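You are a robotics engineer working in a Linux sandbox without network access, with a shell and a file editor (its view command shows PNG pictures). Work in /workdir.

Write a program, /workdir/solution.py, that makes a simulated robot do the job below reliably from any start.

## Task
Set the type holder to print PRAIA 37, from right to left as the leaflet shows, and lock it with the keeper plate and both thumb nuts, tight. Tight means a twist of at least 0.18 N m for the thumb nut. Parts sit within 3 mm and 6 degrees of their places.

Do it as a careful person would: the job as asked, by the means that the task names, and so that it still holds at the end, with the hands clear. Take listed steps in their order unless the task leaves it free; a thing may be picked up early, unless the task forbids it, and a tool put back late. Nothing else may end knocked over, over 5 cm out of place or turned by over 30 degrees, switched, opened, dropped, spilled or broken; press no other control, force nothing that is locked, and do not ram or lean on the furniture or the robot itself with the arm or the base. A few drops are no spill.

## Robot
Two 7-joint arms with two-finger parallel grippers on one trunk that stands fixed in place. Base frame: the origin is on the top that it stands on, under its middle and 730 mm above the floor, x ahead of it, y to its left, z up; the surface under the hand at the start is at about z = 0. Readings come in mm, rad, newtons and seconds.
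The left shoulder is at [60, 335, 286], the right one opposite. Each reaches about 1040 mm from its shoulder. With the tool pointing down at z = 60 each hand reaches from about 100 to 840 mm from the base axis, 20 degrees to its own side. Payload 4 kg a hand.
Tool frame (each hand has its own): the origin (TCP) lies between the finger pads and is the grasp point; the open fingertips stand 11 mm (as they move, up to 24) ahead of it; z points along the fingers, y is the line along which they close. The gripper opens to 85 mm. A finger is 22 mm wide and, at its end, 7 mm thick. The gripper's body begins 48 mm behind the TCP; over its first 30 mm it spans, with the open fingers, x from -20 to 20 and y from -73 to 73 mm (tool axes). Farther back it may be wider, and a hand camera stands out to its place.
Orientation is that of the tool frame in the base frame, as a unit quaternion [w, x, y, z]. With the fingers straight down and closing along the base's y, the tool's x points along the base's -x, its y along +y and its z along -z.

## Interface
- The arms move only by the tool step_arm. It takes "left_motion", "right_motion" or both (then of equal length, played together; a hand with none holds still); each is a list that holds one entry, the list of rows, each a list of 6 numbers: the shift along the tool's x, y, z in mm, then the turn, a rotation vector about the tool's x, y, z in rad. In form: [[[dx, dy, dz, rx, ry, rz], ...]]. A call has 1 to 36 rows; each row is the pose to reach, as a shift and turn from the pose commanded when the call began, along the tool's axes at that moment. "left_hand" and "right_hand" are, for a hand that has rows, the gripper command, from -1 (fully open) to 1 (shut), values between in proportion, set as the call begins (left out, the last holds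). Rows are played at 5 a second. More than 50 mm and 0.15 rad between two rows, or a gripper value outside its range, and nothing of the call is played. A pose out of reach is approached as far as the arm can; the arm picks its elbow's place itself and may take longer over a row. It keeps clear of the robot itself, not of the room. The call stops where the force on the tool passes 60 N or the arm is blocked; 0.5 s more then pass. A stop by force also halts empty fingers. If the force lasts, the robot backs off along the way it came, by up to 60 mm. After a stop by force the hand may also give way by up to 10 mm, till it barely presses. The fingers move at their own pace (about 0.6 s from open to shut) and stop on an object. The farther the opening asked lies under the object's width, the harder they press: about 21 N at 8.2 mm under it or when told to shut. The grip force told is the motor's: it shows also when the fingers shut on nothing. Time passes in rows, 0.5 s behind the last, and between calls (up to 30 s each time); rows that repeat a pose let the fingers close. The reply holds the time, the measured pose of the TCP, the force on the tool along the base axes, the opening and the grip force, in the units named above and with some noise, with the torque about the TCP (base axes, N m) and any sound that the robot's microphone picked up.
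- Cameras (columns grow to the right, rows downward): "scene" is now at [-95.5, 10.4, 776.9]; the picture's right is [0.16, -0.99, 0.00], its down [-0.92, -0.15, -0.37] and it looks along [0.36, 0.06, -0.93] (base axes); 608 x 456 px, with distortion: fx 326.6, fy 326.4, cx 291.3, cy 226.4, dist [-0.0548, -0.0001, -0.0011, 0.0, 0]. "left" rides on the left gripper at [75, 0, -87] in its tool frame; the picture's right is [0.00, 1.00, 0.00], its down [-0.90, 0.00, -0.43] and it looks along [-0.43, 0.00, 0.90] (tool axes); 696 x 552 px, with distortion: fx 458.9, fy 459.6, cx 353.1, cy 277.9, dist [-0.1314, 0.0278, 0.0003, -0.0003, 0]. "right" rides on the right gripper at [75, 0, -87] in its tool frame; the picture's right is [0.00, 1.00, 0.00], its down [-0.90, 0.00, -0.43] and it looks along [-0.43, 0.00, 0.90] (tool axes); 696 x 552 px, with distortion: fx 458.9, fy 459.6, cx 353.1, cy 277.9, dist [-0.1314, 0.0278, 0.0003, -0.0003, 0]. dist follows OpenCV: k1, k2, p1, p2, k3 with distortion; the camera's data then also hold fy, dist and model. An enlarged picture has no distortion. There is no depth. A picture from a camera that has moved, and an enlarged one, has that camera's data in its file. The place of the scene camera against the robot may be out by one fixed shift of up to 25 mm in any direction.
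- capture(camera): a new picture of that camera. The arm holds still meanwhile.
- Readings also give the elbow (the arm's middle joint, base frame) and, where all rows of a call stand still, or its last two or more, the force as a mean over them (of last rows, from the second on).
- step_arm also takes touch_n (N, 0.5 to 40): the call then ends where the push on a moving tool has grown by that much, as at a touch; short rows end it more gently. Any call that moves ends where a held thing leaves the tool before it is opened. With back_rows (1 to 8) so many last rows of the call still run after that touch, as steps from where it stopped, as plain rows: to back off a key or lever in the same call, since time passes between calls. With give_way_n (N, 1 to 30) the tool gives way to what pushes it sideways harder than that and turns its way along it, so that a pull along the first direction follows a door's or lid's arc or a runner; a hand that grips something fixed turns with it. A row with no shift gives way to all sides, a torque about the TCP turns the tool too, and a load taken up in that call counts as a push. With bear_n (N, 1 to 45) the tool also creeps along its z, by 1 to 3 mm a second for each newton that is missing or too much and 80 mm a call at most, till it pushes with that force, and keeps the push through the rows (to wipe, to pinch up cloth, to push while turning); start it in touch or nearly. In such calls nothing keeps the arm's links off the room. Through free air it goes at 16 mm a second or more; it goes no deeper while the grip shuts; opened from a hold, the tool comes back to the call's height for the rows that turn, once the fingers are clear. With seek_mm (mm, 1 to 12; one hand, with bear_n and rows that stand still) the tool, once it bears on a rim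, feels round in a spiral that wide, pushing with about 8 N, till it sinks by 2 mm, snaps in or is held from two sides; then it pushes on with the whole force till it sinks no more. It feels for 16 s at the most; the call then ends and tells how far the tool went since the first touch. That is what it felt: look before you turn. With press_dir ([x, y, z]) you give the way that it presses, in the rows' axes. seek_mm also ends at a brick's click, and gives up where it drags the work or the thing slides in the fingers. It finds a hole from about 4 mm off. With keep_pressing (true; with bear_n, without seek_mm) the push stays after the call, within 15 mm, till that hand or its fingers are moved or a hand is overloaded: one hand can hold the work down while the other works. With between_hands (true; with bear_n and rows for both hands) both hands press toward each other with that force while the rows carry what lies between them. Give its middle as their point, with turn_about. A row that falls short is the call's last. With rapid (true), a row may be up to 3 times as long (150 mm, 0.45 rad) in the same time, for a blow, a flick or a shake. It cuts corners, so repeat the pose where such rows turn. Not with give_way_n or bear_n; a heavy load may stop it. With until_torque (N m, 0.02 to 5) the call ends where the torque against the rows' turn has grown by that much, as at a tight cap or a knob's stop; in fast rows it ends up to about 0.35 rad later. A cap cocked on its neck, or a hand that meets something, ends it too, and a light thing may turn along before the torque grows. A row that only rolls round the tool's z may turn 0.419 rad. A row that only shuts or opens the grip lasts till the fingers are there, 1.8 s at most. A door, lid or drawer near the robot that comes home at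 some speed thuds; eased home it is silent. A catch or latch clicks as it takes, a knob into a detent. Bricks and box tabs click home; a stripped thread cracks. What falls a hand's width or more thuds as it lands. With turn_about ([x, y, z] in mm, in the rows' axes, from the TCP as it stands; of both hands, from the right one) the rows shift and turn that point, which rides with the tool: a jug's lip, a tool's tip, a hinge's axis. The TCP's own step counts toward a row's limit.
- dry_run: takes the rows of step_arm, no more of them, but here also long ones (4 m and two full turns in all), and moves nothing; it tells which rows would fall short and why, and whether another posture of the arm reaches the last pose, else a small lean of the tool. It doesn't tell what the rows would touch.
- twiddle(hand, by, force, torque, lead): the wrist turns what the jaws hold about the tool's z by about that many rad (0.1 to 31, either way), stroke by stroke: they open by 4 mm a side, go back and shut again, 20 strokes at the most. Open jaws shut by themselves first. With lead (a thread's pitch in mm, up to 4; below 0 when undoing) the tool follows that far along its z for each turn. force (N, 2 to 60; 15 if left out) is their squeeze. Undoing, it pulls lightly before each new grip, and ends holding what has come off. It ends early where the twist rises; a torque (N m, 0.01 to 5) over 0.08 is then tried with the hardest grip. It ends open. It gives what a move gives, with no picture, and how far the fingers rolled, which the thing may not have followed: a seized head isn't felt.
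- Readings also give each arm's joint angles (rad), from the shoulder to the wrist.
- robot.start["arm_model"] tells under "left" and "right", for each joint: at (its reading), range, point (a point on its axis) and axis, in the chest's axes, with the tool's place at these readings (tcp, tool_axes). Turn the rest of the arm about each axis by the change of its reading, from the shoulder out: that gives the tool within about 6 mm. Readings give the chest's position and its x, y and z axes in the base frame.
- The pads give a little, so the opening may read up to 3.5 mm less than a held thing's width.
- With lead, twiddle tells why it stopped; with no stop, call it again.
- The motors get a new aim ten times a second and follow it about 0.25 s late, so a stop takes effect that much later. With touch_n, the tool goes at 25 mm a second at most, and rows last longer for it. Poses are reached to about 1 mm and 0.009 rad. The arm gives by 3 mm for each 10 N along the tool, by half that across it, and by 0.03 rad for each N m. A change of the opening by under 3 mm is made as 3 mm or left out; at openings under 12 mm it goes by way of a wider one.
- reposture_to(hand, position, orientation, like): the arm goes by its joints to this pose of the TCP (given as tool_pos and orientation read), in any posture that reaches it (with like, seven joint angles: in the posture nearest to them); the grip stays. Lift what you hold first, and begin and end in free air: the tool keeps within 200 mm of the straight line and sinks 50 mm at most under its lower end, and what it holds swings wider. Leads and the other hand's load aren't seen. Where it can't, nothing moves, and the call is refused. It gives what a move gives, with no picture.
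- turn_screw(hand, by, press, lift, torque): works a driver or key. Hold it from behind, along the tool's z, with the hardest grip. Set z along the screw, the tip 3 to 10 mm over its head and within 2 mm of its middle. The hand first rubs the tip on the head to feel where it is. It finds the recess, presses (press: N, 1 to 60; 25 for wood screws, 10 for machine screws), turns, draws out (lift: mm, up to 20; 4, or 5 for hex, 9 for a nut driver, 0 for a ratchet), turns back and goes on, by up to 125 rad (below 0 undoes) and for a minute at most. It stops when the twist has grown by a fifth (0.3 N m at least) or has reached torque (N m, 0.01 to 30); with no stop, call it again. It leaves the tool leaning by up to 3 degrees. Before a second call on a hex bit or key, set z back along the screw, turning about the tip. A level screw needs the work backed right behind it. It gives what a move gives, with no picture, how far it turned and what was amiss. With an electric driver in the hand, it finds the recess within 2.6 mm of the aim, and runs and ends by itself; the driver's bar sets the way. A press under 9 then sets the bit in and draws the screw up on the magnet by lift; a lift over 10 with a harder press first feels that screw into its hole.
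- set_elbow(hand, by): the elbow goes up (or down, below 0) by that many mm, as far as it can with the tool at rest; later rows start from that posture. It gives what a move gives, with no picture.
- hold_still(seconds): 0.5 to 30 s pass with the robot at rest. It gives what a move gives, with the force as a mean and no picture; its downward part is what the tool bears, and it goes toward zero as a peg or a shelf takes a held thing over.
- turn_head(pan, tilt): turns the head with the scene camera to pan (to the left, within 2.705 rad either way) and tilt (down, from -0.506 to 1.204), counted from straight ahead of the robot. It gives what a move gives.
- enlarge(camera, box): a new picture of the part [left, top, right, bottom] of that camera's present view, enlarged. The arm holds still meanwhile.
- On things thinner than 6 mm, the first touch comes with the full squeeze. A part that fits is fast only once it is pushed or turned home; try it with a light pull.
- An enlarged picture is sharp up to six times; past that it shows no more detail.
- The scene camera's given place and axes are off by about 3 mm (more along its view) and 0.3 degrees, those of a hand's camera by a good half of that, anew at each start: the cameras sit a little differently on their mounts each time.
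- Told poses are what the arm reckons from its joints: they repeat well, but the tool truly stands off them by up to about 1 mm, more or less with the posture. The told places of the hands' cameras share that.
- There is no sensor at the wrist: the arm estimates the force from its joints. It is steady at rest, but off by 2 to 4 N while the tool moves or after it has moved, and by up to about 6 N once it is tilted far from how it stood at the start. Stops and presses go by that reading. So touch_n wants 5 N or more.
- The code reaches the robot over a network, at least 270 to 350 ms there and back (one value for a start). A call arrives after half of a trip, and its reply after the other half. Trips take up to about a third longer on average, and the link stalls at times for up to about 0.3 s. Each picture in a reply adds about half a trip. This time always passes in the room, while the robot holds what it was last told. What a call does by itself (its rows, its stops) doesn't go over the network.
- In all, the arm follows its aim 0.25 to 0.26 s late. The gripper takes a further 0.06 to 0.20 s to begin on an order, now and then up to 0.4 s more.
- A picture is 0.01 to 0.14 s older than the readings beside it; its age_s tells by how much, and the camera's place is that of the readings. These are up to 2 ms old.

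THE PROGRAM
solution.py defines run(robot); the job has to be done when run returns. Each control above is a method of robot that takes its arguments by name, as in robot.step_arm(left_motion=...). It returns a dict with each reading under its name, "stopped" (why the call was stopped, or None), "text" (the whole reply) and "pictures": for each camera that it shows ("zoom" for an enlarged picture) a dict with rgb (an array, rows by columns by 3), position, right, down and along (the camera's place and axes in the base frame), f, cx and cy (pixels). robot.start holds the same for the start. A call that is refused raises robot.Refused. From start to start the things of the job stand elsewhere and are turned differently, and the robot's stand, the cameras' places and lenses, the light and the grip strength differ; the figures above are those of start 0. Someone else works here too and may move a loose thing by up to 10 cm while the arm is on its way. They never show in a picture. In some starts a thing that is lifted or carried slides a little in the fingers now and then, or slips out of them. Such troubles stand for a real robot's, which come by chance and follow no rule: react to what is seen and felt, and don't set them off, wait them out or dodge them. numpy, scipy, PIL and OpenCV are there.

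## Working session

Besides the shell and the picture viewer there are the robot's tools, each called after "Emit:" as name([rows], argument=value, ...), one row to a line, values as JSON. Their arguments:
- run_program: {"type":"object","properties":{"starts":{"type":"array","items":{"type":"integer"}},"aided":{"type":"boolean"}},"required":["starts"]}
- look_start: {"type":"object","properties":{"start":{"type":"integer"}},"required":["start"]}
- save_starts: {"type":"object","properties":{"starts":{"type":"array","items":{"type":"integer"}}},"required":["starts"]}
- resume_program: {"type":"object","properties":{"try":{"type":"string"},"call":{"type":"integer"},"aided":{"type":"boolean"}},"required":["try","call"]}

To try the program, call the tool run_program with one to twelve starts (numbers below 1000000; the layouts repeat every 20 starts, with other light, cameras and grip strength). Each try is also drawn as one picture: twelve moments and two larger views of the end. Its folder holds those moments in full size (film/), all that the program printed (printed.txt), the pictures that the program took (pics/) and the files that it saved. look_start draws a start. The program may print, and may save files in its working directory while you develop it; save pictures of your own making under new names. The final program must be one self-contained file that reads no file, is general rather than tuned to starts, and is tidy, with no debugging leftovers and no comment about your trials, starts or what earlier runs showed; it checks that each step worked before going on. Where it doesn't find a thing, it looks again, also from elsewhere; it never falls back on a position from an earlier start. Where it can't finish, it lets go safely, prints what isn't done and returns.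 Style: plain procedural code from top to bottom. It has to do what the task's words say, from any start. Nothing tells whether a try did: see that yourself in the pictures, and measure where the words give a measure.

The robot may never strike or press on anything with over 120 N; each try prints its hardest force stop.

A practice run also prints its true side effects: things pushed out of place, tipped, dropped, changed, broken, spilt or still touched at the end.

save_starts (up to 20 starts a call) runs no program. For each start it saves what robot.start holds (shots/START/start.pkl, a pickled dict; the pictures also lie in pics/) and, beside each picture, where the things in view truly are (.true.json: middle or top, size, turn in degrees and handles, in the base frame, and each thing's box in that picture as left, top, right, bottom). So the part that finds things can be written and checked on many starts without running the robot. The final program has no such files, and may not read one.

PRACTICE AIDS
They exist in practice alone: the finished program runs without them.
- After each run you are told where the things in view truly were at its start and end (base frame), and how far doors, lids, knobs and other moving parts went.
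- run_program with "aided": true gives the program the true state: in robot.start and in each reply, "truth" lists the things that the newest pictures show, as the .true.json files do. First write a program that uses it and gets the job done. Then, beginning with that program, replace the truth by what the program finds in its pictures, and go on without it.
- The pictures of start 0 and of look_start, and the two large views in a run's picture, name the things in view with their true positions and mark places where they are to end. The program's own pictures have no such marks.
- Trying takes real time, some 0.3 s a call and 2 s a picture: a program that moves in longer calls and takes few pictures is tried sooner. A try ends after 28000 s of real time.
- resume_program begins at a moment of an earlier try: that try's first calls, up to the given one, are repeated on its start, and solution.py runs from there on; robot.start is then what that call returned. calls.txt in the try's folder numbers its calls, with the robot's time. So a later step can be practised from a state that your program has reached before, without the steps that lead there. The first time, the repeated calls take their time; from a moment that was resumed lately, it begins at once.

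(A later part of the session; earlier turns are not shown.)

```bash
cd /workdir; cat dev/src/3_motion.py dev/src/4_survey.py
```

```text
# ---------------------------------------------------------------------------------------------
# Moving the arms
# ---------------------------------------------------------------------------------------------

def command(w, control, **arguments):
    """Call a control that the robot may refuse, and keep its readings; true if it was carried out."""
    try:
        w["now"].update(getattr(w["robot"], control)(**arguments))
    except w["robot"].Refused as refusal:  #DBG
        log("   REFUSED", control, refusal)  #DBG
        return False  #DBG
    except w["robot"].Refused:
        return False
    if control in ("set_elbow", "reposture_to"): log(f"      {control} t{w['now']['clock']} elbows {w['now']['left_elbow']} {w['now']['right_elbow']}", w["now"]["stopped"] or "")  #DBG
    return True


def tool_pose(w, hand):
    turn = Rotation.from_quat(np.roll(w["now"][hand + "_orientation"], -1))
    return rigid(w["now"][hand + "_tool_pos"], turn.as_rotvec())


def between(a, b, share):
    change = inv(a) @ b
    return a @ rigid(share * change[:3, 3], share * rotvec_of(change))


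def rows_to(w, hand, poses):
    changes = [inv(w["aim"][hand]) @ pose for pose in poses]
    return {hand + "_motion": [[np.r_[change[:3, 3], rotvec_of(change)].tolist() for change in changes]]}


def play(w, hand, poses, opening=None, **options):
    """Play poses as rows and keep track of the commanded pose; true if they were played to the end."""
    if opening is not None:
        options[hand + "_hand"] = float(1 - opening / 42.5)
    for rows in np.array_split(np.array(poses), -(-len(poses) // 36)):
        if not command(w, "step_arm", **rows_to(w, hand, rows), **options):
            return False
        log_move(w, hand, rows, options, w["now"])  #DBG
        tool, stopped = tool_pose(w, hand), w["now"]["stopped"]
        if stopped or norm((tool - rows[-1])[:3, 3]) > 15:
            line = [between(a, b, k / 10) for a, b in zip([w["aim"][hand], *rows], rows) for k in range(11)]
            on_line = min(line, key=lambda pose: norm((pose - tool)[:3, 3]))
            w["aim"][hand] = on_line if "on the row's line" in str(stopped) else tool
            return False
        w["aim"][hand] = rows[-1]
    return True


def move(w, hand, waypoints, pace=40.0, opening=None, free=True, **options):
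    """Go through waypoints at up to pace mm a row, easing in and out.

    After a move in free air the measured pose corrects the record of the commanded one.
    """
    path = [w["aim"][hand], *waypoints]
    changes = [inv(a) @ b for a, b in zip(path, path[1:])]
    marks = np.cumsum([0] + [max(norm(c[:3, 3]) / pace, norm(rotvec_of(c)) / 0.14, 1e-6) for c in changes])
    count = int(np.ceil(marks[-1] + min(marks[-1], 2)))
    speeds = np.minimum(np.minimum(np.arange(1, count + 1), np.arange(count, 0, -1)), 3)
    places = np.interp(np.cumsum(speeds) / speeds.sum() * marks[-1], marks, np.arange(len(path)))
    legs = np.minimum(places.astype(int), len(changes) - 1)
    poses = [between(path[leg], path[leg + 1], place - leg) for leg, place in zip(legs, places)]
    arrived = play(w, hand, poses, opening, **options)
    if arrived and free:
        w["aim"][hand] = between(w["aim"][hand], tool_pose(w, hand), 0.5)
    return arrived


def set_jaws(w, hand, opening):
    play(w, hand, [w["aim"][hand]] * 2, opening)


def rise(w, hand, height):
    move(w, hand, [frame(z=height) @ w["aim"][hand]], pace=15)


def polar(hand, tool):
    """A tool pose as bearing and distance of the wrist from the shoulder, height, roll and lean."""
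    wrist = tool[:3, 3] - TOOL_LENGTH * tool[:3, 2] - SHOULDER * [1, SIDES[hand], 1]
    bearing = np.arctan2(wrist[1], wrist[0])
    heading = np.arctan2(tool[1, 0] + tool[0, 1], tool[0, 0] - tool[1, 1])
    lean = rotvec_of(tool @ inv(frame(yaw=heading) @ DOWN))
    roll = wrap(SIDES[hand] * (bearing - heading) - ROLL_OFFSET)
    return np.array([bearing, norm(wrist[:2]), tool[2, 3], roll, lean[0], lean[1]])


def from_polar(hand, values):
    bearing, distance, height, roll, *lean = values
    tool = rigid(ANY, (*lean, 0)) @ frame(yaw=bearing - SIDES[hand] * (roll + ROLL_OFFSET)) @ DOWN
    wrist = SHOULDER[:2] * [1, SIDES[hand]] + distance * np.array([np.cos(bearing), np.sin(bearing)])
    tool[:3, 3] = *(wrist + TOOL_LENGTH * tool[:2, 2]), height
    return tool


def strain(hand, tool):
    """How awkward a pose is for an arm: about 0 at ease, 1 near a limit, infinite out of reach."""
    bearing, distance, height, roll, _, _ = polar(hand, tool)
    lift = height - TOOL_LENGTH * tool[2, 2] - SHOULDER[2]
    span = np.hypot(distance, lift)
    if not (WRIST_REACH[0] < distance and span < WRIST_REACH[1] and abs(roll) < ROLL_LIMIT and abs(bearing) < 1.7):
        return np.inf
    dip = np.arccos((span ** 2 + FOREARM ** 2 - UPPER_ARM ** 2) / (2 * span * FOREARM)) - np.arctan2(lift, distance)
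    forearm = [np.cos(dip) * np.cos(bearing), np.cos(dip) * np.sin(bearing), -np.sin(dip)]
    if tool[:3, 2] @ forearm < np.cos(WRIST_BEND):
        return np.inf
    stretch = (2 * span - sum(WRIST_REACH)) / np.ptp(WRIST_REACH)
    across = np.interp(roll, (0, 1), (0, 0.35)) + np.interp(distance, (520, 620), (0, 0.15)) - SIDES[hand] * bearing
    return (roll / ROLL_LIMIT) ** 6 + stretch ** 8 + max(abs(bearing) / 1.6, across / 1.48) ** 10


def obstacles(w, but=None):
    """A search tree of points in everything that stands on the table."""
    things = [apply(t["pose"], points_of(t["name"])) for t in w["things"] if t is not but and t["state"] != "held"]
    return cKDTree(np.vstack(things + [w["clutter"], robot_points()]))


def clearance(tree, points, enough):
    return min(tree.query(points, distance_upper_bound=enough)[0].min(), enough)


def hand_room(tree, tool, *openings):
    """How much room a hand has, up to 12 mm; its body is given a wider berth than its fingers."""
    fingers = apply(tool, np.vstack([finger_points(opening) for opening in openings]))
    return min(clearance(tree, fingers, 12.0), clearance(tree, apply(tool, wrist_points()), 16.0) - 4)


def can_reach(w, hand, waypoints):
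    try:
        reply = w["robot"].dry_run(**rows_to(w, hand, waypoints))
    except w["robot"].Refused:
        log("   dry run refused")  #DBG
        return False
    if "would fall short" in reply["text"]: log("   dry run:", reply["text"][:300])  #DBG
    return "would fall short" not in reply["text"]


def route(w, hand, target):
    """Waypoints round the shoulder to the target, well clear of things.

    They rise early, sink late and swing no farther ahead than they must.
    """
    start, end = polar(hand, w["aim"][hand]), polar(hand, target)
    bend, roll = w["now"][hand + "_joint angles"][5:]
    if bend > 0 and lean_of(w["aim"][hand]) < LEANING:
        start[3] = roll + wrap(start[3] - roll)
    load = [apply(t["in_hand"], fill(boxes_of(t["name"]), 12.0)) for t in w["things"] if t["state"] == "held"]
    body = np.vstack([fill(finger_boxes(w["now"][hand + "_opening"]), 12.0), wrist_points(), *load])
    berths = ((obstacles(w), PART_BERTH), (cKDTree(w["clutter"]), CLUTTER_BERTH))
    ahead = max(start[1] * np.cos(start[0]), end[1] * np.cos(end[0]), WRIST_REACH[0] + 30)
    even = np.linspace(0, 1, 25)
    early, late = 1 - (1 - even) ** 3, even ** 3
    options = []
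    for lift, rolling in product((0, 20, 45, 80, 130, 190), (even, late, early)):
        values = start + (end - start) * np.c_[even, even, early if end[2] > start[2] else late, rolling, even, even]
        values[:, 1] /= np.maximum(values[:, 1] * np.cos(values[:, 0]) / ahead, 1)
        ceiling = SHOULDER[2] - TOOL_LENGTH + np.sqrt(np.maximum((WRIST_REACH[1] - 15) ** 2 - values[:, 1] ** 2, 0))
        values[:, 2] = np.maximum(values[:, 2], np.minimum(min(start[2], end[2]) + lift, ceiling))
        waypoints = [from_polar(hand, row) for row in values]
        swept = [apply(pose, body) for pose in waypoints]
        lack = sum((1 - clearance(tree, points, berth) / berth) ** 3 for tree, berth in berths for points in swept)
        lack += sum(max(1 - points[:, 2].min() / PART_BERTH, 0) ** 3 for points in swept)
        options.append((lack + lift / 5000, waypoints + [target]))
        if lack < 0.002:
            break
    options.sort(key=lambda option: option[0])
    fair = [waypoints for lack, waypoints in options if lack < options[0][0] + 0.15]
    return next((waypoints for waypoints in fair if len(fair) == 1 or can_reach(w, hand, waypoints)), fair[0])


def follow_route(w, hand, target, opening=None):
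    """Go to a pose. A leaning tool draws the elbow down, so it goes in stages with the elbow raised between them."""
    pace = 26 if any(thing["state"] == "held" for thing in w["things"]) else 45
    leaning = max(lean_of(target), lean_of(w["aim"][hand])) > LEANING
    for stage in np.array_split(route(w, hand, target), 4 if leaning else 1):
        if not move(w, hand, stage, pace, opening):
            return False
        if w["now"][hand + "_elbow"][2] < LOWEST_ELBOW:
            command(w, "set_elbow", hand=hand, by=LOWEST_ELBOW + 80 - w["now"][hand + "_elbow"][2])
    return True


def reposture(w, hand, target):
    """Go to a pose by the joints, in the posture nearest to the parked one."""
    orientation = np.roll(Rotation.from_matrix(target[:3, :3]).as_quat(), 1).tolist()
    command(w, "reposture_to", hand=hand, position=target[:3, 3].tolist(), orientation=orientation, like=PARKED_JOINTS)
    w["aim"][hand] = tool_pose(w, hand)


def park(w, hand):
    """Swing an arm out to its side, elbow up, clear of the other arm and of the head camera's view.

    A wrist that is bent the wrong way comes over by way of a nearly straight one.
    """
    if hand not in w["working"]:
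        return
    side = SIDES[hand]
    target = from_polar(hand, (side * 1.5, 370, 260, 0, 0, 0))
    if not follow_route(w, hand, target):
        rise(w, hand, 60)
        follow_route(w, hand, target)
    if w["aim"][hand][2, 3] > 220 and apart(w["aim"][hand], target) < 300:
        if w["now"][hand + "_joint angles"][5] < 0:
            reposture(w, hand, from_polar(hand, (side * 1.5, 320, 297, 0, side * 0.67, 0)))
        reposture(w, hand, target)
    w["working"].discard(hand)


def take_turn(w, hand):
    for other in w["working"] - {hand}:
        park(w, other)
    w["working"].add(hand)


def travel(w, hand, target, opening=None):
    take_turn(w, hand)
    return follow_route(w, hand, target, opening)


# ---------------------------------------------------------------------------------------------
# Mapping the table and calibrating the cameras
# ---------------------------------------------------------------------------------------------

FROM_AFAR = (6, 6, 1.5, 0.004, 0.004, 0.1)
STANDING = (3, 3, 0.7, 0.004, 0.004, 0.1)
UNCALIBRATED = (8, 8, 15, 0.008, 0.008, 0.1)
JUST_SEEN = (0.2, 0.2, 0.2, 0.002, 0.002, 0.002)
ON_STUD = (1, 1, 1.5, 0.01, 0.01, 0.1)
IN_FINGERS = (1.5, 1.5, 1.5, 0.06, 0.06, 0.06)
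SMALL_TURNS = np.radians([-3, 0, 3])


def outline(mask, pic, points):
    cv2.fillConvexPoly(mask, cv2.convexHull(np.round(project(pic, points)).astype(np.int32)), 1)


def convex(mask):
    hull = cv2.convexHull(cv2.findNonZero(mask.astype(np.uint8)))
    return cv2.fillConvexPoly(np.zeros(mask.shape, np.uint8), hull, 1) > 0


@cache
def robot_points():
    """The robot's fixed parts: the camera post with its foot and the two arm bases."""
    angles = np.linspace(0, 2 * np.pi, 32, endpoint=False)
    columns = [(0, 0, 60, 12), (0, 0, 34, 400)] + [(SHOULDER[0], s * SHOULDER[1], 50, 340) for s in (1, -1)]
    return np.array([(x + r * np.cos(a), y + r * np.sin(a), z)
                     for x, y, r, top in columns for a in angles for z in np.arange(top, 0, -10)])


def mask_of(things, pic):
    mask = np.zeros(pic["rgb"].shape[:2], np.uint8)
    for thing in things:
        for box in boxes_of(thing["name"]):
            outline(mask, pic, apply(thing["pose"], fill([box], 500)))
    return mask


def mask_of_robot(pic):
    """Where the camera post and the parked arms' shoulders hide the table."""
    mask = np.zeros(pic["rgb"].shape[:2], np.uint8)
    ball = fill([((-1, -1, -1), (1, 1, 1))], 0.7)
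    ball *= 68 / norm(ball, axis=1)[:, None]
    links = [(ANY, 200 * UP)]
    for side in SIDES.values():
        shoulder = SHOULDER * [1, side, 1]
        links += [(shoulder * [1, 1, 0], shoulder), (shoulder, shoulder + [0, 40 * side, 210])]
    for a, b in links:
        outline(mask, pic, np.vstack([a + ball, b + ball]))
    return cv2.dilate(mask, disc(3))


def map_clutter(w, pic):
    """Points round everything else on the table, as high as its outline in the picture allows."""
    table, hidden = bare_table(pic), mask_of_robot(pic)
    other = convex(regions(table, 1)[0]) & ~table & (cv2.dilate(mask_of(w["things"], pic), disc(3)) + hidden == 0)
    other = cv2.morphologyEx(other.astype(np.uint8), cv2.MORPH_OPEN, disc(4))
    paper = other & (against_table(pic, pic["rgb"])[0] > -0.15)

    cell = 8.0
    grid = plane_grid(360, 760, cell) + [400, 0, 0]

    def seen(mask, z):
        pixels = project(pic, grid.reshape(-1, 3) + z * UP).reshape(*grid.shape[:2], 2)
        return sample(mask.astype(np.float32), pixels) > 0.5

    footprint = seen(other & (pic["rgb"][..., 1] < GLARE - 10), 0).astype(np.uint8)
    footprint |= cv2.dilate(cv2.erode(footprint, disc(3)), disc(14)) & seen(hidden & ~table, 0)
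    breadth = 2 * cell * cv2.dilate(cv2.distanceTransform(footprint, cv2.DIST_L2, 3), disc(8))
    tallest = footprint * np.interp(breadth, (0, 50, 75), (0, 50, 170))
    for leaflet in regions(seen(paper, 0), 400):
        depth = cell * np.cumsum(np.maximum.accumulate(convex(leaflet), 1), 1)
        tallest = np.where(cv2.dilate(depth, disc(1)) > 0, LEAFLET_SLOPE * depth, tallest)
    points, standing = [], tallest > 0
    for z in np.arange(0, 280, cell):
        standing &= seen(~table, z) & (tallest >= z)
        rim = standing & (cv2.erode(standing.astype(np.uint8), disc(2)) == 0) | standing & (tallest < z + cell)
        points.append(grid[rim] + z * UP)
    w["clutter"] = np.vstack(points)
    w["table"] = grid[seen(table, 0)]


def small_spots(w, pic):
    """Places where something of the size of a slug or a nut stands."""
    cell = 2.0
    grid = plane_grid(370, 620, cell) + [350, 0, 12]
    pixels = project(pic, grid.reshape(-1, 3)).reshape(*grid.shape[:2], 2)
    known = sample(mask_of(w["things"], pic), pixels)
    set_slugs = sample(mask_of([thing for thing in w["things"] if thing["name"] in GLYPHS], pic), pixels)
    off_table = (sample(bare_table(pic).astype(np.float32), pixels) < 0.5).astype(np.uint8)
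    large = cv2.dilate(cv2.morphologyEx(off_table, cv2.MORPH_OPEN, disc(11)) | known, disc(2))
    near_table = cv2.erode(off_table, disc(12)) == 0
    loose_brass = (sample(brass(pic).astype(np.float32), pixels) > 0.5) > cv2.dilate(set_slugs, disc(1))
    mask = ((off_table > large) | loose_brass).astype(np.float32)
    peaks = cv2.GaussianBlur(mask, (0, 0), 7 / cell) - cv2.GaussianBlur(mask, (0, 0), 22 / cell)
    peaks *= near_table | (known > 0)
    spots = []
    while peaks.max() > 0.3:
        row, column = np.unravel_index(peaks.argmax(), peaks.shape)
        spots.append(grid[row, column])
        cv2.circle(peaks, (int(column), int(row)), int(20 / cell), 0, -1)
    return spots


def in_place(pose, place):
    if pose is None:
        return False
    error = inv(place) @ pose
    log(f"   VERIFY {show(error)}")  #DBG
    return norm(error[:2, 3]) < 2.2 and abs(error[2, 3]) < 1.5 and norm(rotvec_of(error)) < 0.06


def shift_holder(w, pose):
    """Record where the holder stands; what is set in it goes along."""
    change = frame(*pose[:2, 3], 0, yaw_of(pose)) @ inv(w["holder"]["pose"])
    for thing in w["things"]:
        if thing["state"] == "set":
            thing["pose"] = change @ thing["pose"]


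def correct_head_camera(w, change):
    told = w["head_view"]["told"]
    w["correction"]["scene"] = inv(told) @ change @ told @ w["correction"]["scene"]
    w["head_view"]["pose"] = told @ w["correction"]["scene"]


def add_standing(w, name, pose):
    """Record a part that stands on the table; false if it lies on another one or a close look said otherwise."""
    pose = frame(*pose[:2, 3], 0, yaw_of(pose))
    if any(thing["name"] == name and apart(thing["pose"], pose) < 6 for thing in w["doubted"]):
        return False
    others = np.vstack([apply(thing["pose"], points_of(thing["name"])) for thing in w["things"]])
    if clearance(cKDTree(others), apply(pose, points_of(name) * [0.9, 0.9, 1]), POINT_SPACING) < POINT_SPACING / 2:
        return False
    w["things"].append({"name": name, "pose": pose, "state": "loose"})
    return True


def find_holder(w, wide):
    """Find the holder in a head camera's picture; the first time this also tells that camera's height.

    Where a fallen part hides its edges, it is enough that its shape is seen where it was.
    """
    first, known, guesses = not w["things"], w["holder"]["pose"], []
    matches = [search(wide, ("holder",), frame(320), 330, turns)[0] for turns in np.split(search_plan("holder")[2], 3)]
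    for _, _, match in sorted(matches, key=lambda match: -match[0]):
        if all(apart(match, better) > 40 for better in guesses):
            guesses.append(match)
    for guess in guesses if first else [known, *guesses]:
        covers = [(guess @ inv(known) @ place, box) for place, box in set_covers(w)]
        close_up = enlarge(w, wide, guess[:3, 3], 150)
        pose = measure(close_up, "holder", guess, 15, UNCALIBRATED if first else FROM_AFAR, SMALL_TURNS, covers)
        if pose is not None:
            if first:
                correct_head_camera(w, frame(z=-pose[2, 3]))
                w["things"].append(w["holder"])
            if not in_place(pose, known):
                shift_holder(w, pose)
            return True
    return not first and apart(guesses[0], known) < 6


def survey(w, head_pose):
    """With both arms aside, find the holder, the parts that stand on the table and the clutter.

    Gives the spots where something else was seen, or None if the holder wasn't found.
    """
    for hand in SIDES:
        park(w, hand)
    command(w, "turn_head", pan=head_pose[0], tilt=head_pose[1])
    wide = w["head_view"] = capture(w, "scene")
    w["things"] = [thing for thing in w["things"] if thing["state"] == "set"]
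    if not find_holder(w, wide):
        return None
    if "plate" in missing(w):
        pose = measure(wide, "plate", frame(280), 420, FROM_AFAR)
        if pose is not None:
            add_standing(w, "plate", pose)
    close_ups, unexplained = [], []
    for spot in small_spots(w, wide):
        if not any(in_view(pic, [spot], 50)[0] for pic in close_ups):
            close_ups.append(enlarge(w, wide, spot, 105))
        pic = min(close_ups, key=lambda p: abs(project(p, [spot]) / p["rgb"].shape[1::-1] - 0.5).max())
        matches = [search(pic, names, frame(*spot[:2]), 12)[0] for names in (tuple(GLYPHS), ("nut",))]
        score, name, pose = max(matches, key=lambda match: match[0])
        pose, share = fit_edges(pic, name, pose, FROM_AFAR, 1.0)
        if share > 0.4 or score > 0.75: log(f"   spot {spot[:2].round()} {name} score {score:.2f} share {share:.2f} {show(pose)}")  #DBG
        if not (score > 0.7 and share > 0.55 and add_standing(w, name, pose)):
            unexplained.append(spot)
    w["doubted"].clear()
    map_clutter(w, wide)
    log_map(w, wide)  #DBG
    return unexplained


def overlook(hand, place, height, roll, back):
    """A tool pose from which the hand camera looks down on a place."""
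    values = polar(hand, frame(*place[:2, 3], height) @ DOWN)
    values[3] = roll
    return from_polar(hand, values) @ frame(x=-back)


def set_covers(w, but=None):
    """The boxes of the parts in the holder, which hide some of its edges."""
    return [(t["pose"], box) for t in w["things"] if t["state"] == "set" and t is not but and t is not w["holder"]
            for box in boxes_of(t["name"])]


def landmark(w):
    """What best tells where the holder is: the holder itself, or the plate once that lies on its studs."""
    return next((t for t in w["things"] if t["name"] == "plate" and t["state"] == "set"), w["holder"])


def calibrate(w, hand):
    """Find how a hand camera truly sits on its mount, from three views of the holder."""
    views, mark = [], landmark(w)
    for height, roll, back in ((170, 1.7, 45), (115, -0.2, 20), (125, -2.1, 20)):
        if not travel(w, hand, overlook(hand, w["holder"]["pose"], height, roll, back), 85):
            return False
        pic = capture(w, hand)
        pose = measure(pic, mark["name"], mark["pose"], 45, UNCALIBRATED, SMALL_TURNS, set_covers(w, mark))
        if pose is None:
            return False
        pose = pose @ inv(mark["pose"]) @ w["holder"]["pose"]
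        views.append((pic["told"], inv(pic["pose"]) @ pose))
    corners = fill([((-70, -70, 20), (70, 70, 20))], 500)

    def misfit(v):
        wanted = apply(frame(v[6], v[7], 0, v[8]), corners)
        errors = [apply(told @ rigid(v[:3], v[3:6]) @ seen, corners) - wanted for told, seen in views]
        return np.r_[np.ravel(errors), 0.1 * v[:3], 80 * v[3:6]]

    fit = least_squares(misfit, np.r_[np.zeros(6), pose[:2, 3], yaw_of(pose)])
    log(f"   calibrated {hand}: {fit.x.round(4).tolist()} worst {abs(fit.fun[:-6]).max():.2f}")  #DBG
    if abs(fit.fun).max() > 1.5:
        return False
    holder = frame(*fit.x[6:8], 0, fit.x[8])
    if not w["calibrated"]:
        change = frame(*(holder - w["holder"]["pose"])[:2, 3])
        correct_head_camera(w, change)
        for thing in w["things"]:
            thing["pose"] = change @ thing["pose"]
        map_clutter(w, w["head_view"])
    shift_holder(w, holder)
    w["correction"][hand] = rigid(fit.x[:3], fit.x[3:6])
    w["calibrated"].add(hand)
    return True
```

```bash
cd /workdir; cat dev/src/5_fallen.py dev/src/6_grasp.py
```

```text
# ---------------------------------------------------------------------------------------------
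# Finding a part that the head camera misses, however it lies, by its edges in several close views
# ---------------------------------------------------------------------------------------------

@cache
def wireframe(name):
    """Edge rows round all faces of a part, about its middle."""
    if name == "nut":
        rims = [ring((0, 0, z), NUT_RADIUS, 0, 20, NUT_LOBE) for z in (NUT_TOP, COLLAR_TOP)]
        upper = np.vstack([rims[0], ring((0, 0, NUT_TOP), NUT_BORE, 0, 8)])
        lower = np.vstack([rims[1], ring(ANY, NUT_BORE, 0, 8), ring(ANY, COLLAR_RADIUS, 0, 12)])
        walls = np.vstack([*rims, lower[-12:], *(edge(a, b, UP, count=1, trim=0.5) for a, b
                                                 in zip(rims[0][::2, :3], rims[1][::2, :3]))])
        lower[:, 6:9], walls[:, 6:9] = -UP, walls[:, :3] * [1, 1, 0] / NUT_RADIUS
        rows = np.vstack([upper, lower, walls])
    elif name == "plate":
        rows = np.vstack([edges_of(name)[::5], *(edge(a, b, out, count=5) for z in (0, PLATE_TOP)
                                                 for a, b, out in sides(-PLATE_X, PLATE_X, PLATE_Y, z))])
    else:
        x, rows = WIDTHS[name] / 2, []
        for y, rim, cap, face in ((FOOT_Y, BEVEL_HEIGHT, 0, -UP), (BODY_Y, FACE_TOP - BEVEL_HEIGHT, FACE_TOP, UP)):
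            rows += [edge(a, b, face, count=3, trim=0.2)
                     for a, b, _ in sides(BEVEL_WIDTH - x, x - BEVEL_WIDTH, y - BEVEL_WIDTH, cap)]
            for (a, b, out), (c, d, _) in zip(sides(-x, x, y, rim), sides(-x, x, y, FOOT_TOP)):
                ends = [(a, b), (a, c), (b, d)] + [(c, d)] * int(abs(out[1]))
                rows += [edge(p, q, out, count=4, trim=0.15) for p, q in ends]
        rows = np.vstack(rows)
    return np.c_[apply(inv(middle_of(name)), rows[:, :3]), rows[:, 3:9]].reshape(-1, 3, 3)


def plausible(w, pic, name):
    """Where in a picture a part may be, going by its colour and by what else is known to be there."""
    bright = against_table(pic, pic["rgb"])[0]
    own = brass(pic) | (bright < {"plate": np.inf, "nut": -0.4}.get(name, -np.inf))
    own = cv2.morphologyEx(own.astype(np.uint8), cv2.MORPH_CLOSE, disc(5))
    small = [thing for thing in w["things"] if thing["name"] not in ("holder", "plate")]
    others = mask_of([] if name == "plate" else small, pic)
    for tool, box in pic["covers"]:
        outline(others, pic, apply(tool, fill([box], 500)))
    return own & (cv2.dilate(others, disc(3)) == 0)


def edge_distances(pic, mask):
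    """For each of 12 directions, how far each pixel is from an edge near the mask that faces that way."""
    edges = (cv2.Canny(pic["rgb"].astype(np.uint8), 16, 32, L2gradient=True) > 0) & (cv2.dilate(mask, disc(9)) > 0)
    dx, dy = (cv2.Sobel(pic["rgb"], -1, *order) for order in ((1, 0), (0, 1)))
    facing = np.angle(np.square(dx + 1j * dy).sum(2)) / 2
    return np.array([cv2.distanceTransform(np.uint8(~edges | (abs(wrap(facing - k * np.pi / 12, np.pi)) > 0.35)),
                                           cv2.DIST_L2, 3) for k in range(12)])


def edge_match(views, name, centres, turns, reach):
    """For many poses of a part at once, how well its edges lie within reach pixels of those seen, up to 1."""
    wire = np.einsum("nij,mkj->knmi", turns, wireframe(name), optimize=True)
    wire[0] += centres[:, None]
    total, count = 0, 10
    for pic, distances in views:
        rays = wire[0] - pic["pose"][:3, 3]
        x, y = (project(pic, wire[0].reshape(-1, 3)).T + 0.5).astype(int).reshape(2, *rays.shape[:2])
        normals = np.cross(rays, wire[1]) @ pic["pose"][:3, :2]
        facing = np.round(np.arctan2(normals[..., 1], normals[..., 0]) * 12 / np.pi).astype(int) % 12
        gaps = distances[facing, y.clip(0, distances.shape[1] - 1), x.clip(0, distances.shape[2] - 1)]
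        weights = np.clip(-np.einsum("nmi,nmi->nm", rays, wire[2]) / norm(rays[:, :1], axis=2), 0, 0.7)
        total, count = total + (weights / (1 + (gaps / reach) ** 2)).sum(1), count + weights.sum(1)
    return total / (count - 9) + 0.03 * np.minimum(wire[0, ..., 2].min(1) + 0.5, 0)


def locate(w, pics, name, spot):
    """The pose of a part near a spot, by a random search that narrows on the best poses; or None."""
    masks = [plausible(w, pic, name) for pic in pics]
    cells = fill([((-56, -56, 4), (56, 56, 52))], 4.0) + spot * [1, 1, 0]
    votes = sum(sample(mask, project(pic, cells)[None])[0] * in_view(pic, cells) for pic, mask in zip(pics, masks))
    known = cKDTree(np.vstack([apply(thing["pose"], points_of(thing["name"])) for thing in w["things"]]))
    nearness = np.exp(-norm((cells - spot)[:, :2], axis=1) / 25)
    odds = np.maximum(votes - 1.0, 0) ** 3 * (known.query(cells)[0] > 3) * nearness
    if np.count_nonzero(odds) < 30:
        return None
    views = [(pic, edge_distances(pic, mask)) for pic, mask in zip(pics, masks)]
    random = np.random.default_rng(len(w["traces"]))
    arms = norm(np.cross(abs(wireframe(name)[:, 0]).max(0), np.eye(3)), axis=1)
    resting = [(frame(yaw=yaw) @ stance)[:3, :3] for stance in stances(name) for yaw in np.radians(range(0, 360, 3))]
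    centres, turns = random.choice(cells, 6000, p=odds / odds.sum()), random.choice(resting, 6000)
    for size, keep in zip(np.geomspace(5, 0.25, 45), np.geomspace(1200, 12, 45).astype(int)):
        count = len(centres)
        steps = size * random.normal(size=(count, max(1500 // count, 2), 6)) * random.integers(2, size=(count, 1, 6))
        steps[:, 0] = 0
        nudges = Rotation.from_rotvec((steps[..., 3:] / arms).reshape(-1, 3)).as_matrix().reshape(count, -1, 3, 3)
        centres, turns = (centres[:, None] + steps[..., :3]).reshape(-1, 3), (turns[:, None] @ nudges).reshape(-1, 3, 3)
        scores = edge_match(views, name, centres, turns, 1 + 1.5 * size)
        best = scores.reshape(count, -1).argmax(1) + np.arange(count) * steps.shape[1]
        best = best[np.argsort(-scores[best])[:keep]]
        centres, turns = centres[best], turns[best]
    pose = rigid(centres[0], rotvec_of(turns[0])) @ inv(middle_of(name))
    log(f"   outline {name} quality {scores.max():.2f} middle {centres[0].round(1)} tilt {np.degrees(tilt_of(pose)):.0f} z {pose[:3, 2].round(2)} x {pose[:3, 0].round(2)} low {apply(pose, points_of(name))[:, 2].min():.1f}")  #DBG
    w["located"] = pose  #DBG
    if name == "nut":
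        pose = pose @ frame(yaw=np.arctan2(pose[2, 1], pose[2, 0]))
    return pose if scores.max() > (0.64 if name in GLYPHS else 0.55) else None


def vantage_points(hand, spot, tree):
    """Up to three tool poses within easy reach from which the hand camera sees a spot from different sides."""
    tour, eye = [], frame(x=75)
    for back, roll in product((-10, -70, 45), (1.9, 0, -1.9, 1, -1, 2.4, -2.4)):
        tool = overlook(hand, frame(*spot[:2]), 125, roll, back)
        if (len(tour) < 3 and all(apart(tool @ eye, other @ eye) > 65 for other in tour)
                and strain(hand, tool) < 2 and hand_room(tree, tool, 85) > 11):
            tour.append(tool)
    return sorted(tour, key=lambda tool: -polar(hand, tool)[3])


def look_round(w, spot):
    """Pictures of a spot from several sides, taken one by one by the hand that gets round it best."""
    tours = {hand: vantage_points(hand, spot, obstacles(w)) for hand in SIDES}
    for hand in sorted(SIDES, key=lambda h: (len(tours[h]), h in w["calibrated"], h in w["working"]), reverse=True):
        if len(tours[hand]) > 1 and (hand in w["calibrated"] or calibrate(w, hand)):
            yield from (capture(w, hand) for tool in tours[hand] if travel(w, hand, tool, 85))
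            return


def part_at(w, step):
    """The part that is on the map as set in a step's place, or None."""
    place = w["holder"]["pose"] @ step["place"]
    return next((thing for thing in w["things"] if thing["state"] == "set" and thing["name"] == step["name"]
                 and apart(thing["pose"], place) < 8), None)


def steps_left(w):
    return [step for step in list_steps() if part_at(w, step) is None]


def not_in_place(w, steps):
    """Those of the steps whose part a hand camera doesn't see in its place, from any side."""
    views = look_round(w, w["holder"]["pose"][:3, 3])
    while steps and (pic := next(views, None)):
        seen = measure(pic, "holder", w["holder"]["pose"], 15, STANDING, SMALL_TURNS, set_covers(w))
        holder = w["holder"]["pose"] if seen is None else seen
        close_up = enlarge(w, pic, apply(holder, (POCKET_FLOOR + FACE_TOP) * UP), WINDOW_X + 10)
        poses = [measure(pic if step["name"] == "plate" else close_up, step["name"], holder @ step["place"], 5,
                         STANDING, SMALL_TURNS, set_covers(w, part_at(w, step))) for step in steps]
        steps = [step for step, pose in zip(steps, poses) if not in_place(pose, holder @ step["place"])]
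        log("CHECK not seen:", [step["name"] for step in steps])  #DBG
    return steps


def missing(w):
    """The parts of the job that aren't on the map."""
    wanted = Counter(step["name"] for step in list_steps())
    return list((wanted - Counter(thing["name"] for thing in w["things"])).elements())


def likely_places(w, name, spots):
    """Where to seek a part: where it was last, where something unknown was seen, and then all over."""
    known = [thing["pose"] for thing in w["things"] if thing["name"] == name]
    last = next((trace["pose"][:3, 3] for trace in w["traces"] if trace["name"] == name
                 and all(apart(trace["pose"], pose) > 10 for pose in known)), BEHIND_TRUNK)
    everywhere = fill([((BEHIND_TRUNK[0], -400, 0), (435, 400, 0))], 100)
    places = [last]
    for group in (spots, [BEHIND_TRUNK], everywhere):
        for place in sorted(group, key=lambda place: norm(place - last)):
            if all(norm((place - other)[:2]) > 35 for other in places):
                places.append(place)
    return places


def take_stock(w, effort):
    """Map the table anew and seek what is missing from close by, the more widely the greater the effort.

    The part that is due next may have fallen into its place.
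    """
    w["traces"][:0] = [thing for thing in w["things"] if thing["state"] != "set"]
    spots = survey(w, HEAD_POSES[effort])
    if spots is None:
        return False
    w["checked"], step = False, steps_left(w)[0]
    if step["name"] != "nut" and step["name"] in missing(w) and not not_in_place(w, [step]):
        w["things"].append({"name": step["name"], "pose": w["holder"]["pose"] @ step["place"], "state": "set"})
        map_clutter(w, w["head_view"])
    studs = [w["holder"]["pose"] @ frame(x) for x in (STUD_X, -STUD_X)]
    for name in missing(w):
        for place in likely_places(w, name, spots)[:4 * 3 ** effort]:
            pics = list(look_round(w, place))
            log_views(w, name, place, pics)  #DBG
            pose = locate(w, pics, name, place) if len(pics) > 1 else None
            if pose is not None:
                screwed_on = name == "nut" and min(apart(pose, stud) for stud in studs) < 3
                w["things"].append({"name": name, "pose": pose, "state": "on stud" if screwed_on else "loose"})
                map_clutter(w, w["head_view"])
                break
    return True


# ---------------------------------------------------------------------------------------------
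# Choosing a grip and picking a part up
# ---------------------------------------------------------------------------------------------

def grip(tips, width, flaw=0.0):
    """A grip across a width, from the fingertips' pose in the part's frame; "hold" is the tool's."""
    return {"hold": tips @ frame(z=-fingertip(width)), "width": width, "opening": width + 9, "flaw": flaw}


def setting_grips(name, place, beside=False):
    """The grips from above with which a part can be set. The fingers mustn't overlap a slug's neighbour."""
    width, height = {"plate": (2 * PLATE_Y, 1.5), "nut": (2 * NUT_RADIUS, 10.5)}.get(name, (2 * BODY_Y, FOOT_TOP + 3))
    along = WIDTHS[name] / 2 - 12.3 if beside else 0.0
    headings = np.linspace(0, 2 * np.pi, 10 if name == "nut" else 2, endpoint=False)
    return [{**grip(twin @ frame(along, 0, height, heading) @ DOWN, width), "place": place @ inv(twin)}
            for twin, heading in product(twins(name), headings)]


@cache
def moving_grips(name):
    """The grips from all round a part where the pads get a fair hold; the plate is also taken by a rail."""
    if name == "plate":
        spans = ((-PLATE_Y, PLATE_Y), (-PLATE_Y, -WINDOW_Y), (WINDOW_Y, PLATE_Y))
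        return [grip(frame(x, (a + b) / 2, z, heading) @ DOWN, b - a, (abs(x) + abs(a + b)) / 30 + z / 3)
                for x, (a, b), z, heading in product((0, 12, -12, 24, -24), spans, (1.5, 3), (0, np.pi))]
    axes = [frame(yaw=yaw) for yaw in np.radians(range(0, 360, 45 if name == "nut" else 90))]
    axes += [rigid(ANY, (side * np.pi / 2, 0, 0)) for side in (1, -1)]
    grips = []
    for axis, lean in product(axes, np.radians(range(0, 360, 10))):
        centred = middle_of(name) @ axis @ rigid(ANY, (0, lean, 0))
        x, y, z = apply(inv(centred), points_of(name)).T
        for along, depth in product((0, 5, -5, 9, -9), (6, 4, 2, 0, -2, -4)):
            outside = np.maximum(abs(x - along) - 11, z - depth)
            half = round(y[outside < 2].max(initial=0), 1)
            area = POINT_SPACING ** 2 * np.sum((outside < 0) & (y > half - 0.1))
            if area > 40 and half < 30:
                grips.append(grip(centred @ frame(along, 0, depth), 2 * half, 100 / area + abs(along) / 20))
    return sorted(grips, key=lambda choice: choice["flaw"])


def over_table(pose, choice):
    """Whether a hand with this grip comes from above and stays off the table."""
    tool = pose @ choice["hold"]
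    return (lean_of(tool) < 1.15 and apply(tool, wrist_points())[:, 2].min() > 9
            and all(apply(tool, finger_points(choice[gap]))[:, 2].min() > 1 for gap in ("width", "opening")))


def viewpoint(name, tool):
    """From where the hand looks at a part that it is about to grip, or has let go."""
    return tool @ (frame(x=-25, z=-85) if name == "plate" else frame(x=-20, z=-48))


def reach_cost(w, hand, tool):
    """The strain of a pose, raised near those in which the hand has failed before."""
    cost = strain(hand, tool)
    for other, failed, penalty in w["failures"]:
        if other == hand and apart(failed, tool) < 40:
            cost += penalty * max(1 - apart(failed, tool) / 40 - norm(rotvec_of(inv(failed) @ tool)) / 0.5, 0)
    return cost


def grip_cost(w, hand, name, pose, choice, tree):
    """The lower the better, for ease of reach and room round the hand; infinite where it can't be."""
    tool = pose @ choice["hold"]
    view = viewpoint(name, tool)
    cost = max(reach_cost(w, hand, tool), strain(hand, view))
    if cost > 9:
        return np.inf
    room = min(hand_room(tree, tool, choice["opening"], choice["width"]), hand_room(tree, view, choice["opening"]))
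    return cost + np.interp(room, (1.8, 3.5, 12), (5, 2, 0), left=np.inf)


def pick_options(w, thing, pose, grips, tree):
    """The ways to pick a part up from a pose."""
    options = []
    for hand, choice in product(SIDES, [choice for choice in grips if over_table(pose, choice)]):
        tool = pose @ choice["hold"]
        cost = grip_cost(w, hand, thing["name"], pose, choice, tree)
        if cost < 9:
            cost += choice["flaw"] + 2 * lean_of(tool) ** 2 + 0.5 * (hand not in w["working"])
            options.append({**choice, "hand": hand, "tool": tool, "cost": cost, "thing": thing, "spot": pose})
    return options


def setting_cost(w, plan):
    """How awkward it is to set a part by a plan; for a nut the wrist needs room to roll either way."""
    roll = polar(plan["hand"], plan["end"])[3] if plan["thing"]["name"] == "nut" else 0
    return reach_cost(w, plan["hand"], plan["end"]) + abs(roll)


def plan_direct(w, thing, pose, step, tree):
    """The best way to take a part that stands in this pose straight to its place, or None."""
    plans = pick_options(w, thing, pose, step["grips"], tree) if stands_on_table(pose) else []
    for plan in plans:
        plan["end"] = w["holder"]["pose"] @ plan["place"] @ plan["hold"]
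        plan["cost"] += setting_cost(w, plan)
    return min((plan for plan in plans if plan["cost"] < 12), key=lambda plan: plan["cost"], default=None)


def onward_cost(w, thing, pose, step, tree):
    """How hard it is to take a part on from a pose: to its place if it stands, else to stand it up."""
    if stands_on_table(pose):
        plan = plan_direct(w, thing, pose, step, tree)
        return plan["cost"] - 0.8 if plan else np.inf
    righting = (choice for choice in moving_grips(thing["name"])
                if over_table(frame(), choice) and over_table(pose, choice))
    return min((grip_cost(w, hand, thing["name"], pose, choice, tree)
                for hand, choice in product(SIDES, islice(righting, 6))), default=np.inf)


def free_spot(w, plan, stance, step, tree):
    """A pose on the bare table where a part can be put down in a stance and then be gripped well."""
    thing, spots = plan["thing"], fill([((150, -270, 0), (450, 330, 0))], 30)
    spots = spots[cKDTree(w["table"]).query_ball_point(spots, 24, return_length=True) >= 24]
    merit = np.minimum(tree.query(spots)[0], 70) - 0.08 * norm(spots - thing["pose"][:3, 3], axis=1)
    merit -= 0.2 * np.maximum(230 - spots[:, 0], 0)
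    yaws = yaw_of(plan["tool"] @ inv(stance @ plan["hold"])) + np.radians(sorted(range(-180, 180, 30), key=abs))
    for enough, spot, yaw in product((0.8, 2.5), spots[np.argsort(-merit)[:40]], yaws):
        pose = frame(*spot[:2], 0, yaw) @ stance
        if (grip_cost(w, plan["hand"], thing["name"], pose, plan, tree) < enough
                and clearance(tree, apply(pose, points_of(thing["name"])), 12.0) >= 12
                and onward_cost(w, thing, pose, step, tree) < enough):
            return pose
    return None


def plan_move(w, thing, step):
    """A way to bring a part to a free spot, upright if one safe move can do that, or None."""
    tree = obstacles(w, thing)
    options = pick_options(w, thing, thing["pose"], moving_grips(thing["name"]), tree)
    ways = [(plan["cost"] + 2 * lean_of(stance @ plan["hold"]) ** 2 + 3.5 * tilt_of(stance), plan, stance)
            for plan, stance in product(options, stances(thing["name"])) if over_table(stance, plan)]
    for _, plan, stance in sorted(ways, key=lambda way: way[0])[:40:5]:
        spot = free_spot(w, plan, stance, step, tree)
        if spot is not None:
            return {**plan, "place": None, "spot": spot, "end": spot @ plan["hold"]}
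    return None


def plan_pick(w, step):
    """How to pick up a loose part for a step: for its place if that can be done, else for a free spot.

    A fallen part comes before its like, as it may lie in the way.
    """
    things = [thing for thing in w["things"] if thing["name"] == step["name"] and thing["state"] == "loose"]
    fallen = (plan_move(w, thing, step) for thing in things if not stands_on_table(thing["pose"]))
    direct = filter(None, (plan_direct(w, thing, thing["pose"], step, obstacles(w, thing)) for thing in things))
    awkward = (plan_move(w, thing, step) for thing in things if stands_on_table(thing["pose"]))
    return next(filter(None, chain(fallen, sorted(direct, key=lambda plan: plan["cost"]), awkward)), None)


def look_at(w, hand, thing, radius=12, turns=None):
    """Measure a standing part with the hand camera; None if it isn't where it was thought to be."""
    name, pic = thing["name"], capture(w, hand)
    if name != "plate":
        pic = enlarge(w, pic, apply(thing["pose"], 16 * UP), radius + 16)
    return measure(pic, name, thing["pose"], radius, STANDING, turns, set_covers(w, thing))


def holding(w, plan):
    """Whether the part is still in the fingers. Over the holder they can also close on something else."""
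    return w["now"][plan["hand"] + "_opening"] > (4 if plan["place"] is None else plan["width"] - 4)


def approach(plan):
    """From where the hand goes down to a part."""
    thing = plan["thing"]
    return viewpoint(thing["name"], plan["tool"]) if stands_on_table(thing["pose"]) else frame(z=55) @ plan["tool"]


def reachable(w, plan):
    """Ask the arm whether it can go to the part and on to where the part is to go."""
    hand = plan["hand"]
    take_turn(w, hand)
    there = route(w, hand, approach(plan))[1::2] + [plan["tool"]]
    onward = [frame(z=40) @ from_polar(hand, values)
              for values in np.linspace(polar(hand, plan["tool"]), polar(hand, plan["end"]), 12)]
    for waypoints, penalty in ((there, 12), (there + onward + [plan["end"]], 5)):
        if not can_reach(w, hand, waypoints):
            w["failures"].append((hand, waypoints[-1], penalty))
            return False
    return True


def choose_plan(w, step):
    """The best plan that the arm can carry out, or None."""
    for _ in range(ATTEMPTS):
        plan = plan_pick(w, step)
        if plan is None or reachable(w, plan):
            return plan
    return None


def pick(w, plan):
    """Look at a standing part from close by, grip the part and lift it; true if it is in the fingers."""
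    hand, thing = plan["hand"], plan["thing"]
    name, pose = thing["name"], thing["pose"]
    standing = stands_on_table(pose)
    log(f"pick {name} {hand} cost {plan['cost']:.2f} width {plan['width']} flaw {plan['flaw']:.2f} direct {plan['place'] is not None} polar {polar(hand, plan['tool']).round(2).tolist()} to {polar(hand, plan['end']).round(2).tolist()}")  #DBG
    if not travel(w, hand, approach(plan), 85 if name == "plate" else plan["opening"]):
        pose = None
    elif standing:
        pose = look_at(w, hand, thing)
        if pose is None:
            w["doubted"].append(thing)
    if standing and pose is not None:
        turned = abs(wrap(yaw_of(pose) - yaw_of(thing["pose"]))) > 0.35
        pose = thing["pose"] = frame(*pose[:2, 3], max(pose[2, 3], 0), yaw_of(pose))
        if turned:
            return False
    if pose is not None:
        tool = pose @ plan["hold"]
        dip = apply(pose, points_of(name))[:, 2].max() - apply(tool, finger_points(plan["opening"]))[:, 2].min()
        if (move(w, hand, [frame(z=45) @ tool, frame(z=dip + 8) @ tool], 15, plan["opening"], touch_n=12)
                and move(w, hand, [tool], 5, touch_n=8)):
            set_jaws(w, hand, 0)
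            if abs(w["now"][hand + "_opening"] - plan["width"]) < 3.5:
                thing.update(state="held", in_hand=inv(tool_pose(w, hand)) @ pose)
                thing["in_hand"][1, 3] = inv(plan["hold"])[1, 3]
                rise(w, hand, 30)
                return True
            set_jaws(w, hand, plan["opening"])
        rise(w, hand, 45)
    w["failures"].append((hand, plan["tool"], 5))
    w["mapped"] = False
    return False


def check_hold(w, plan, pic):
    """Measure how the part sits in the fingers; false if it is gone or can't be made out."""
    thing = plan["thing"]
    name, guess = thing["name"], pic["tool"] @ thing["in_hand"]
    if name != "plate":
        pic = enlarge(w, pic, apply(guess, 16 * UP), 24)
    pose = measure(pic, name, guess, 6, IN_FINGERS, SMALL_TURNS)
    if pose is None:
        return False
    log(f"   in hand change {show(inv(guess) @ pose)} opening {w['now'][plan['hand'] + '_opening']}")  #DBG
    thing["in_hand"] = inv(pic["tool"]) @ pose
    return True


def let_go(w, plan, state):
    """Open the fingers and draw back to where the part can be looked at."""
    hand, thing = plan["hand"], plan["thing"]
    thing.update(state=state, pose=tool_pose(w, hand) @ thing["in_hand"])
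    set_jaws(w, hand, plan["opening"])
    tool = w["aim"][hand]
    move(w, hand, [frame(z=30) @ tool, viewpoint(thing["name"], tool)], 15, plan["opening"])


def carry_down(w, plan):
    """Carry the held part down to the plan's spot, or else back to where it was; true if it is on the spot."""
    hand, thing = plan["hand"], plan["thing"]
    tool = plan["spot"] @ inv(thing["in_hand"])
    log(f"put down at {show(plan['spot'])}")  #DBG
    if plan["place"] is not None:
        rise(w, hand, 30)
    arrived = (holding(w, plan) and travel(w, hand, frame(z=30) @ tool)
               and move(w, hand, [frame(z=8) @ tool], 5, touch_n=8))
    if holding(w, plan) and not arrived:
        rise(w, hand, 20)
        travel(w, hand, frame(z=30) @ plan["tool"])
    if holding(w, plan):
        lowest = apply(w["aim"][hand] @ thing["in_hand"], points_of(thing["name"]))[:, 2].min()
        move(w, hand, [frame(z=-lowest - 1.5) @ w["aim"][hand]], 2, free=False, touch_n=7)
        move(w, hand, [frame(z=0.7) @ w["aim"][hand]], 2, free=False)
    return arrived and holding(w, plan)


def put_down(w, plan):
    """Lay a part on the table and let go; unless it then stands as planned, the map is out of date."""
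    hand, thing = plan["hand"], plan["thing"]
    arrived = thing["state"] == "held" and holding(w, plan) and carry_down(w, plan)
    if thing["state"] == "held":
        let_go(w, plan, "loose")
    if max(lean_of(plan["tool"]), lean_of(plan["end"])) > LEANING:
        park(w, hand)
    thing["state"] = "loose"
    if arrived and stands_on_table(plan["spot"]):
        thing["pose"] = plan["spot"]
    else:
        log("LOST")  #DBG
        w["mapped"] = False
```

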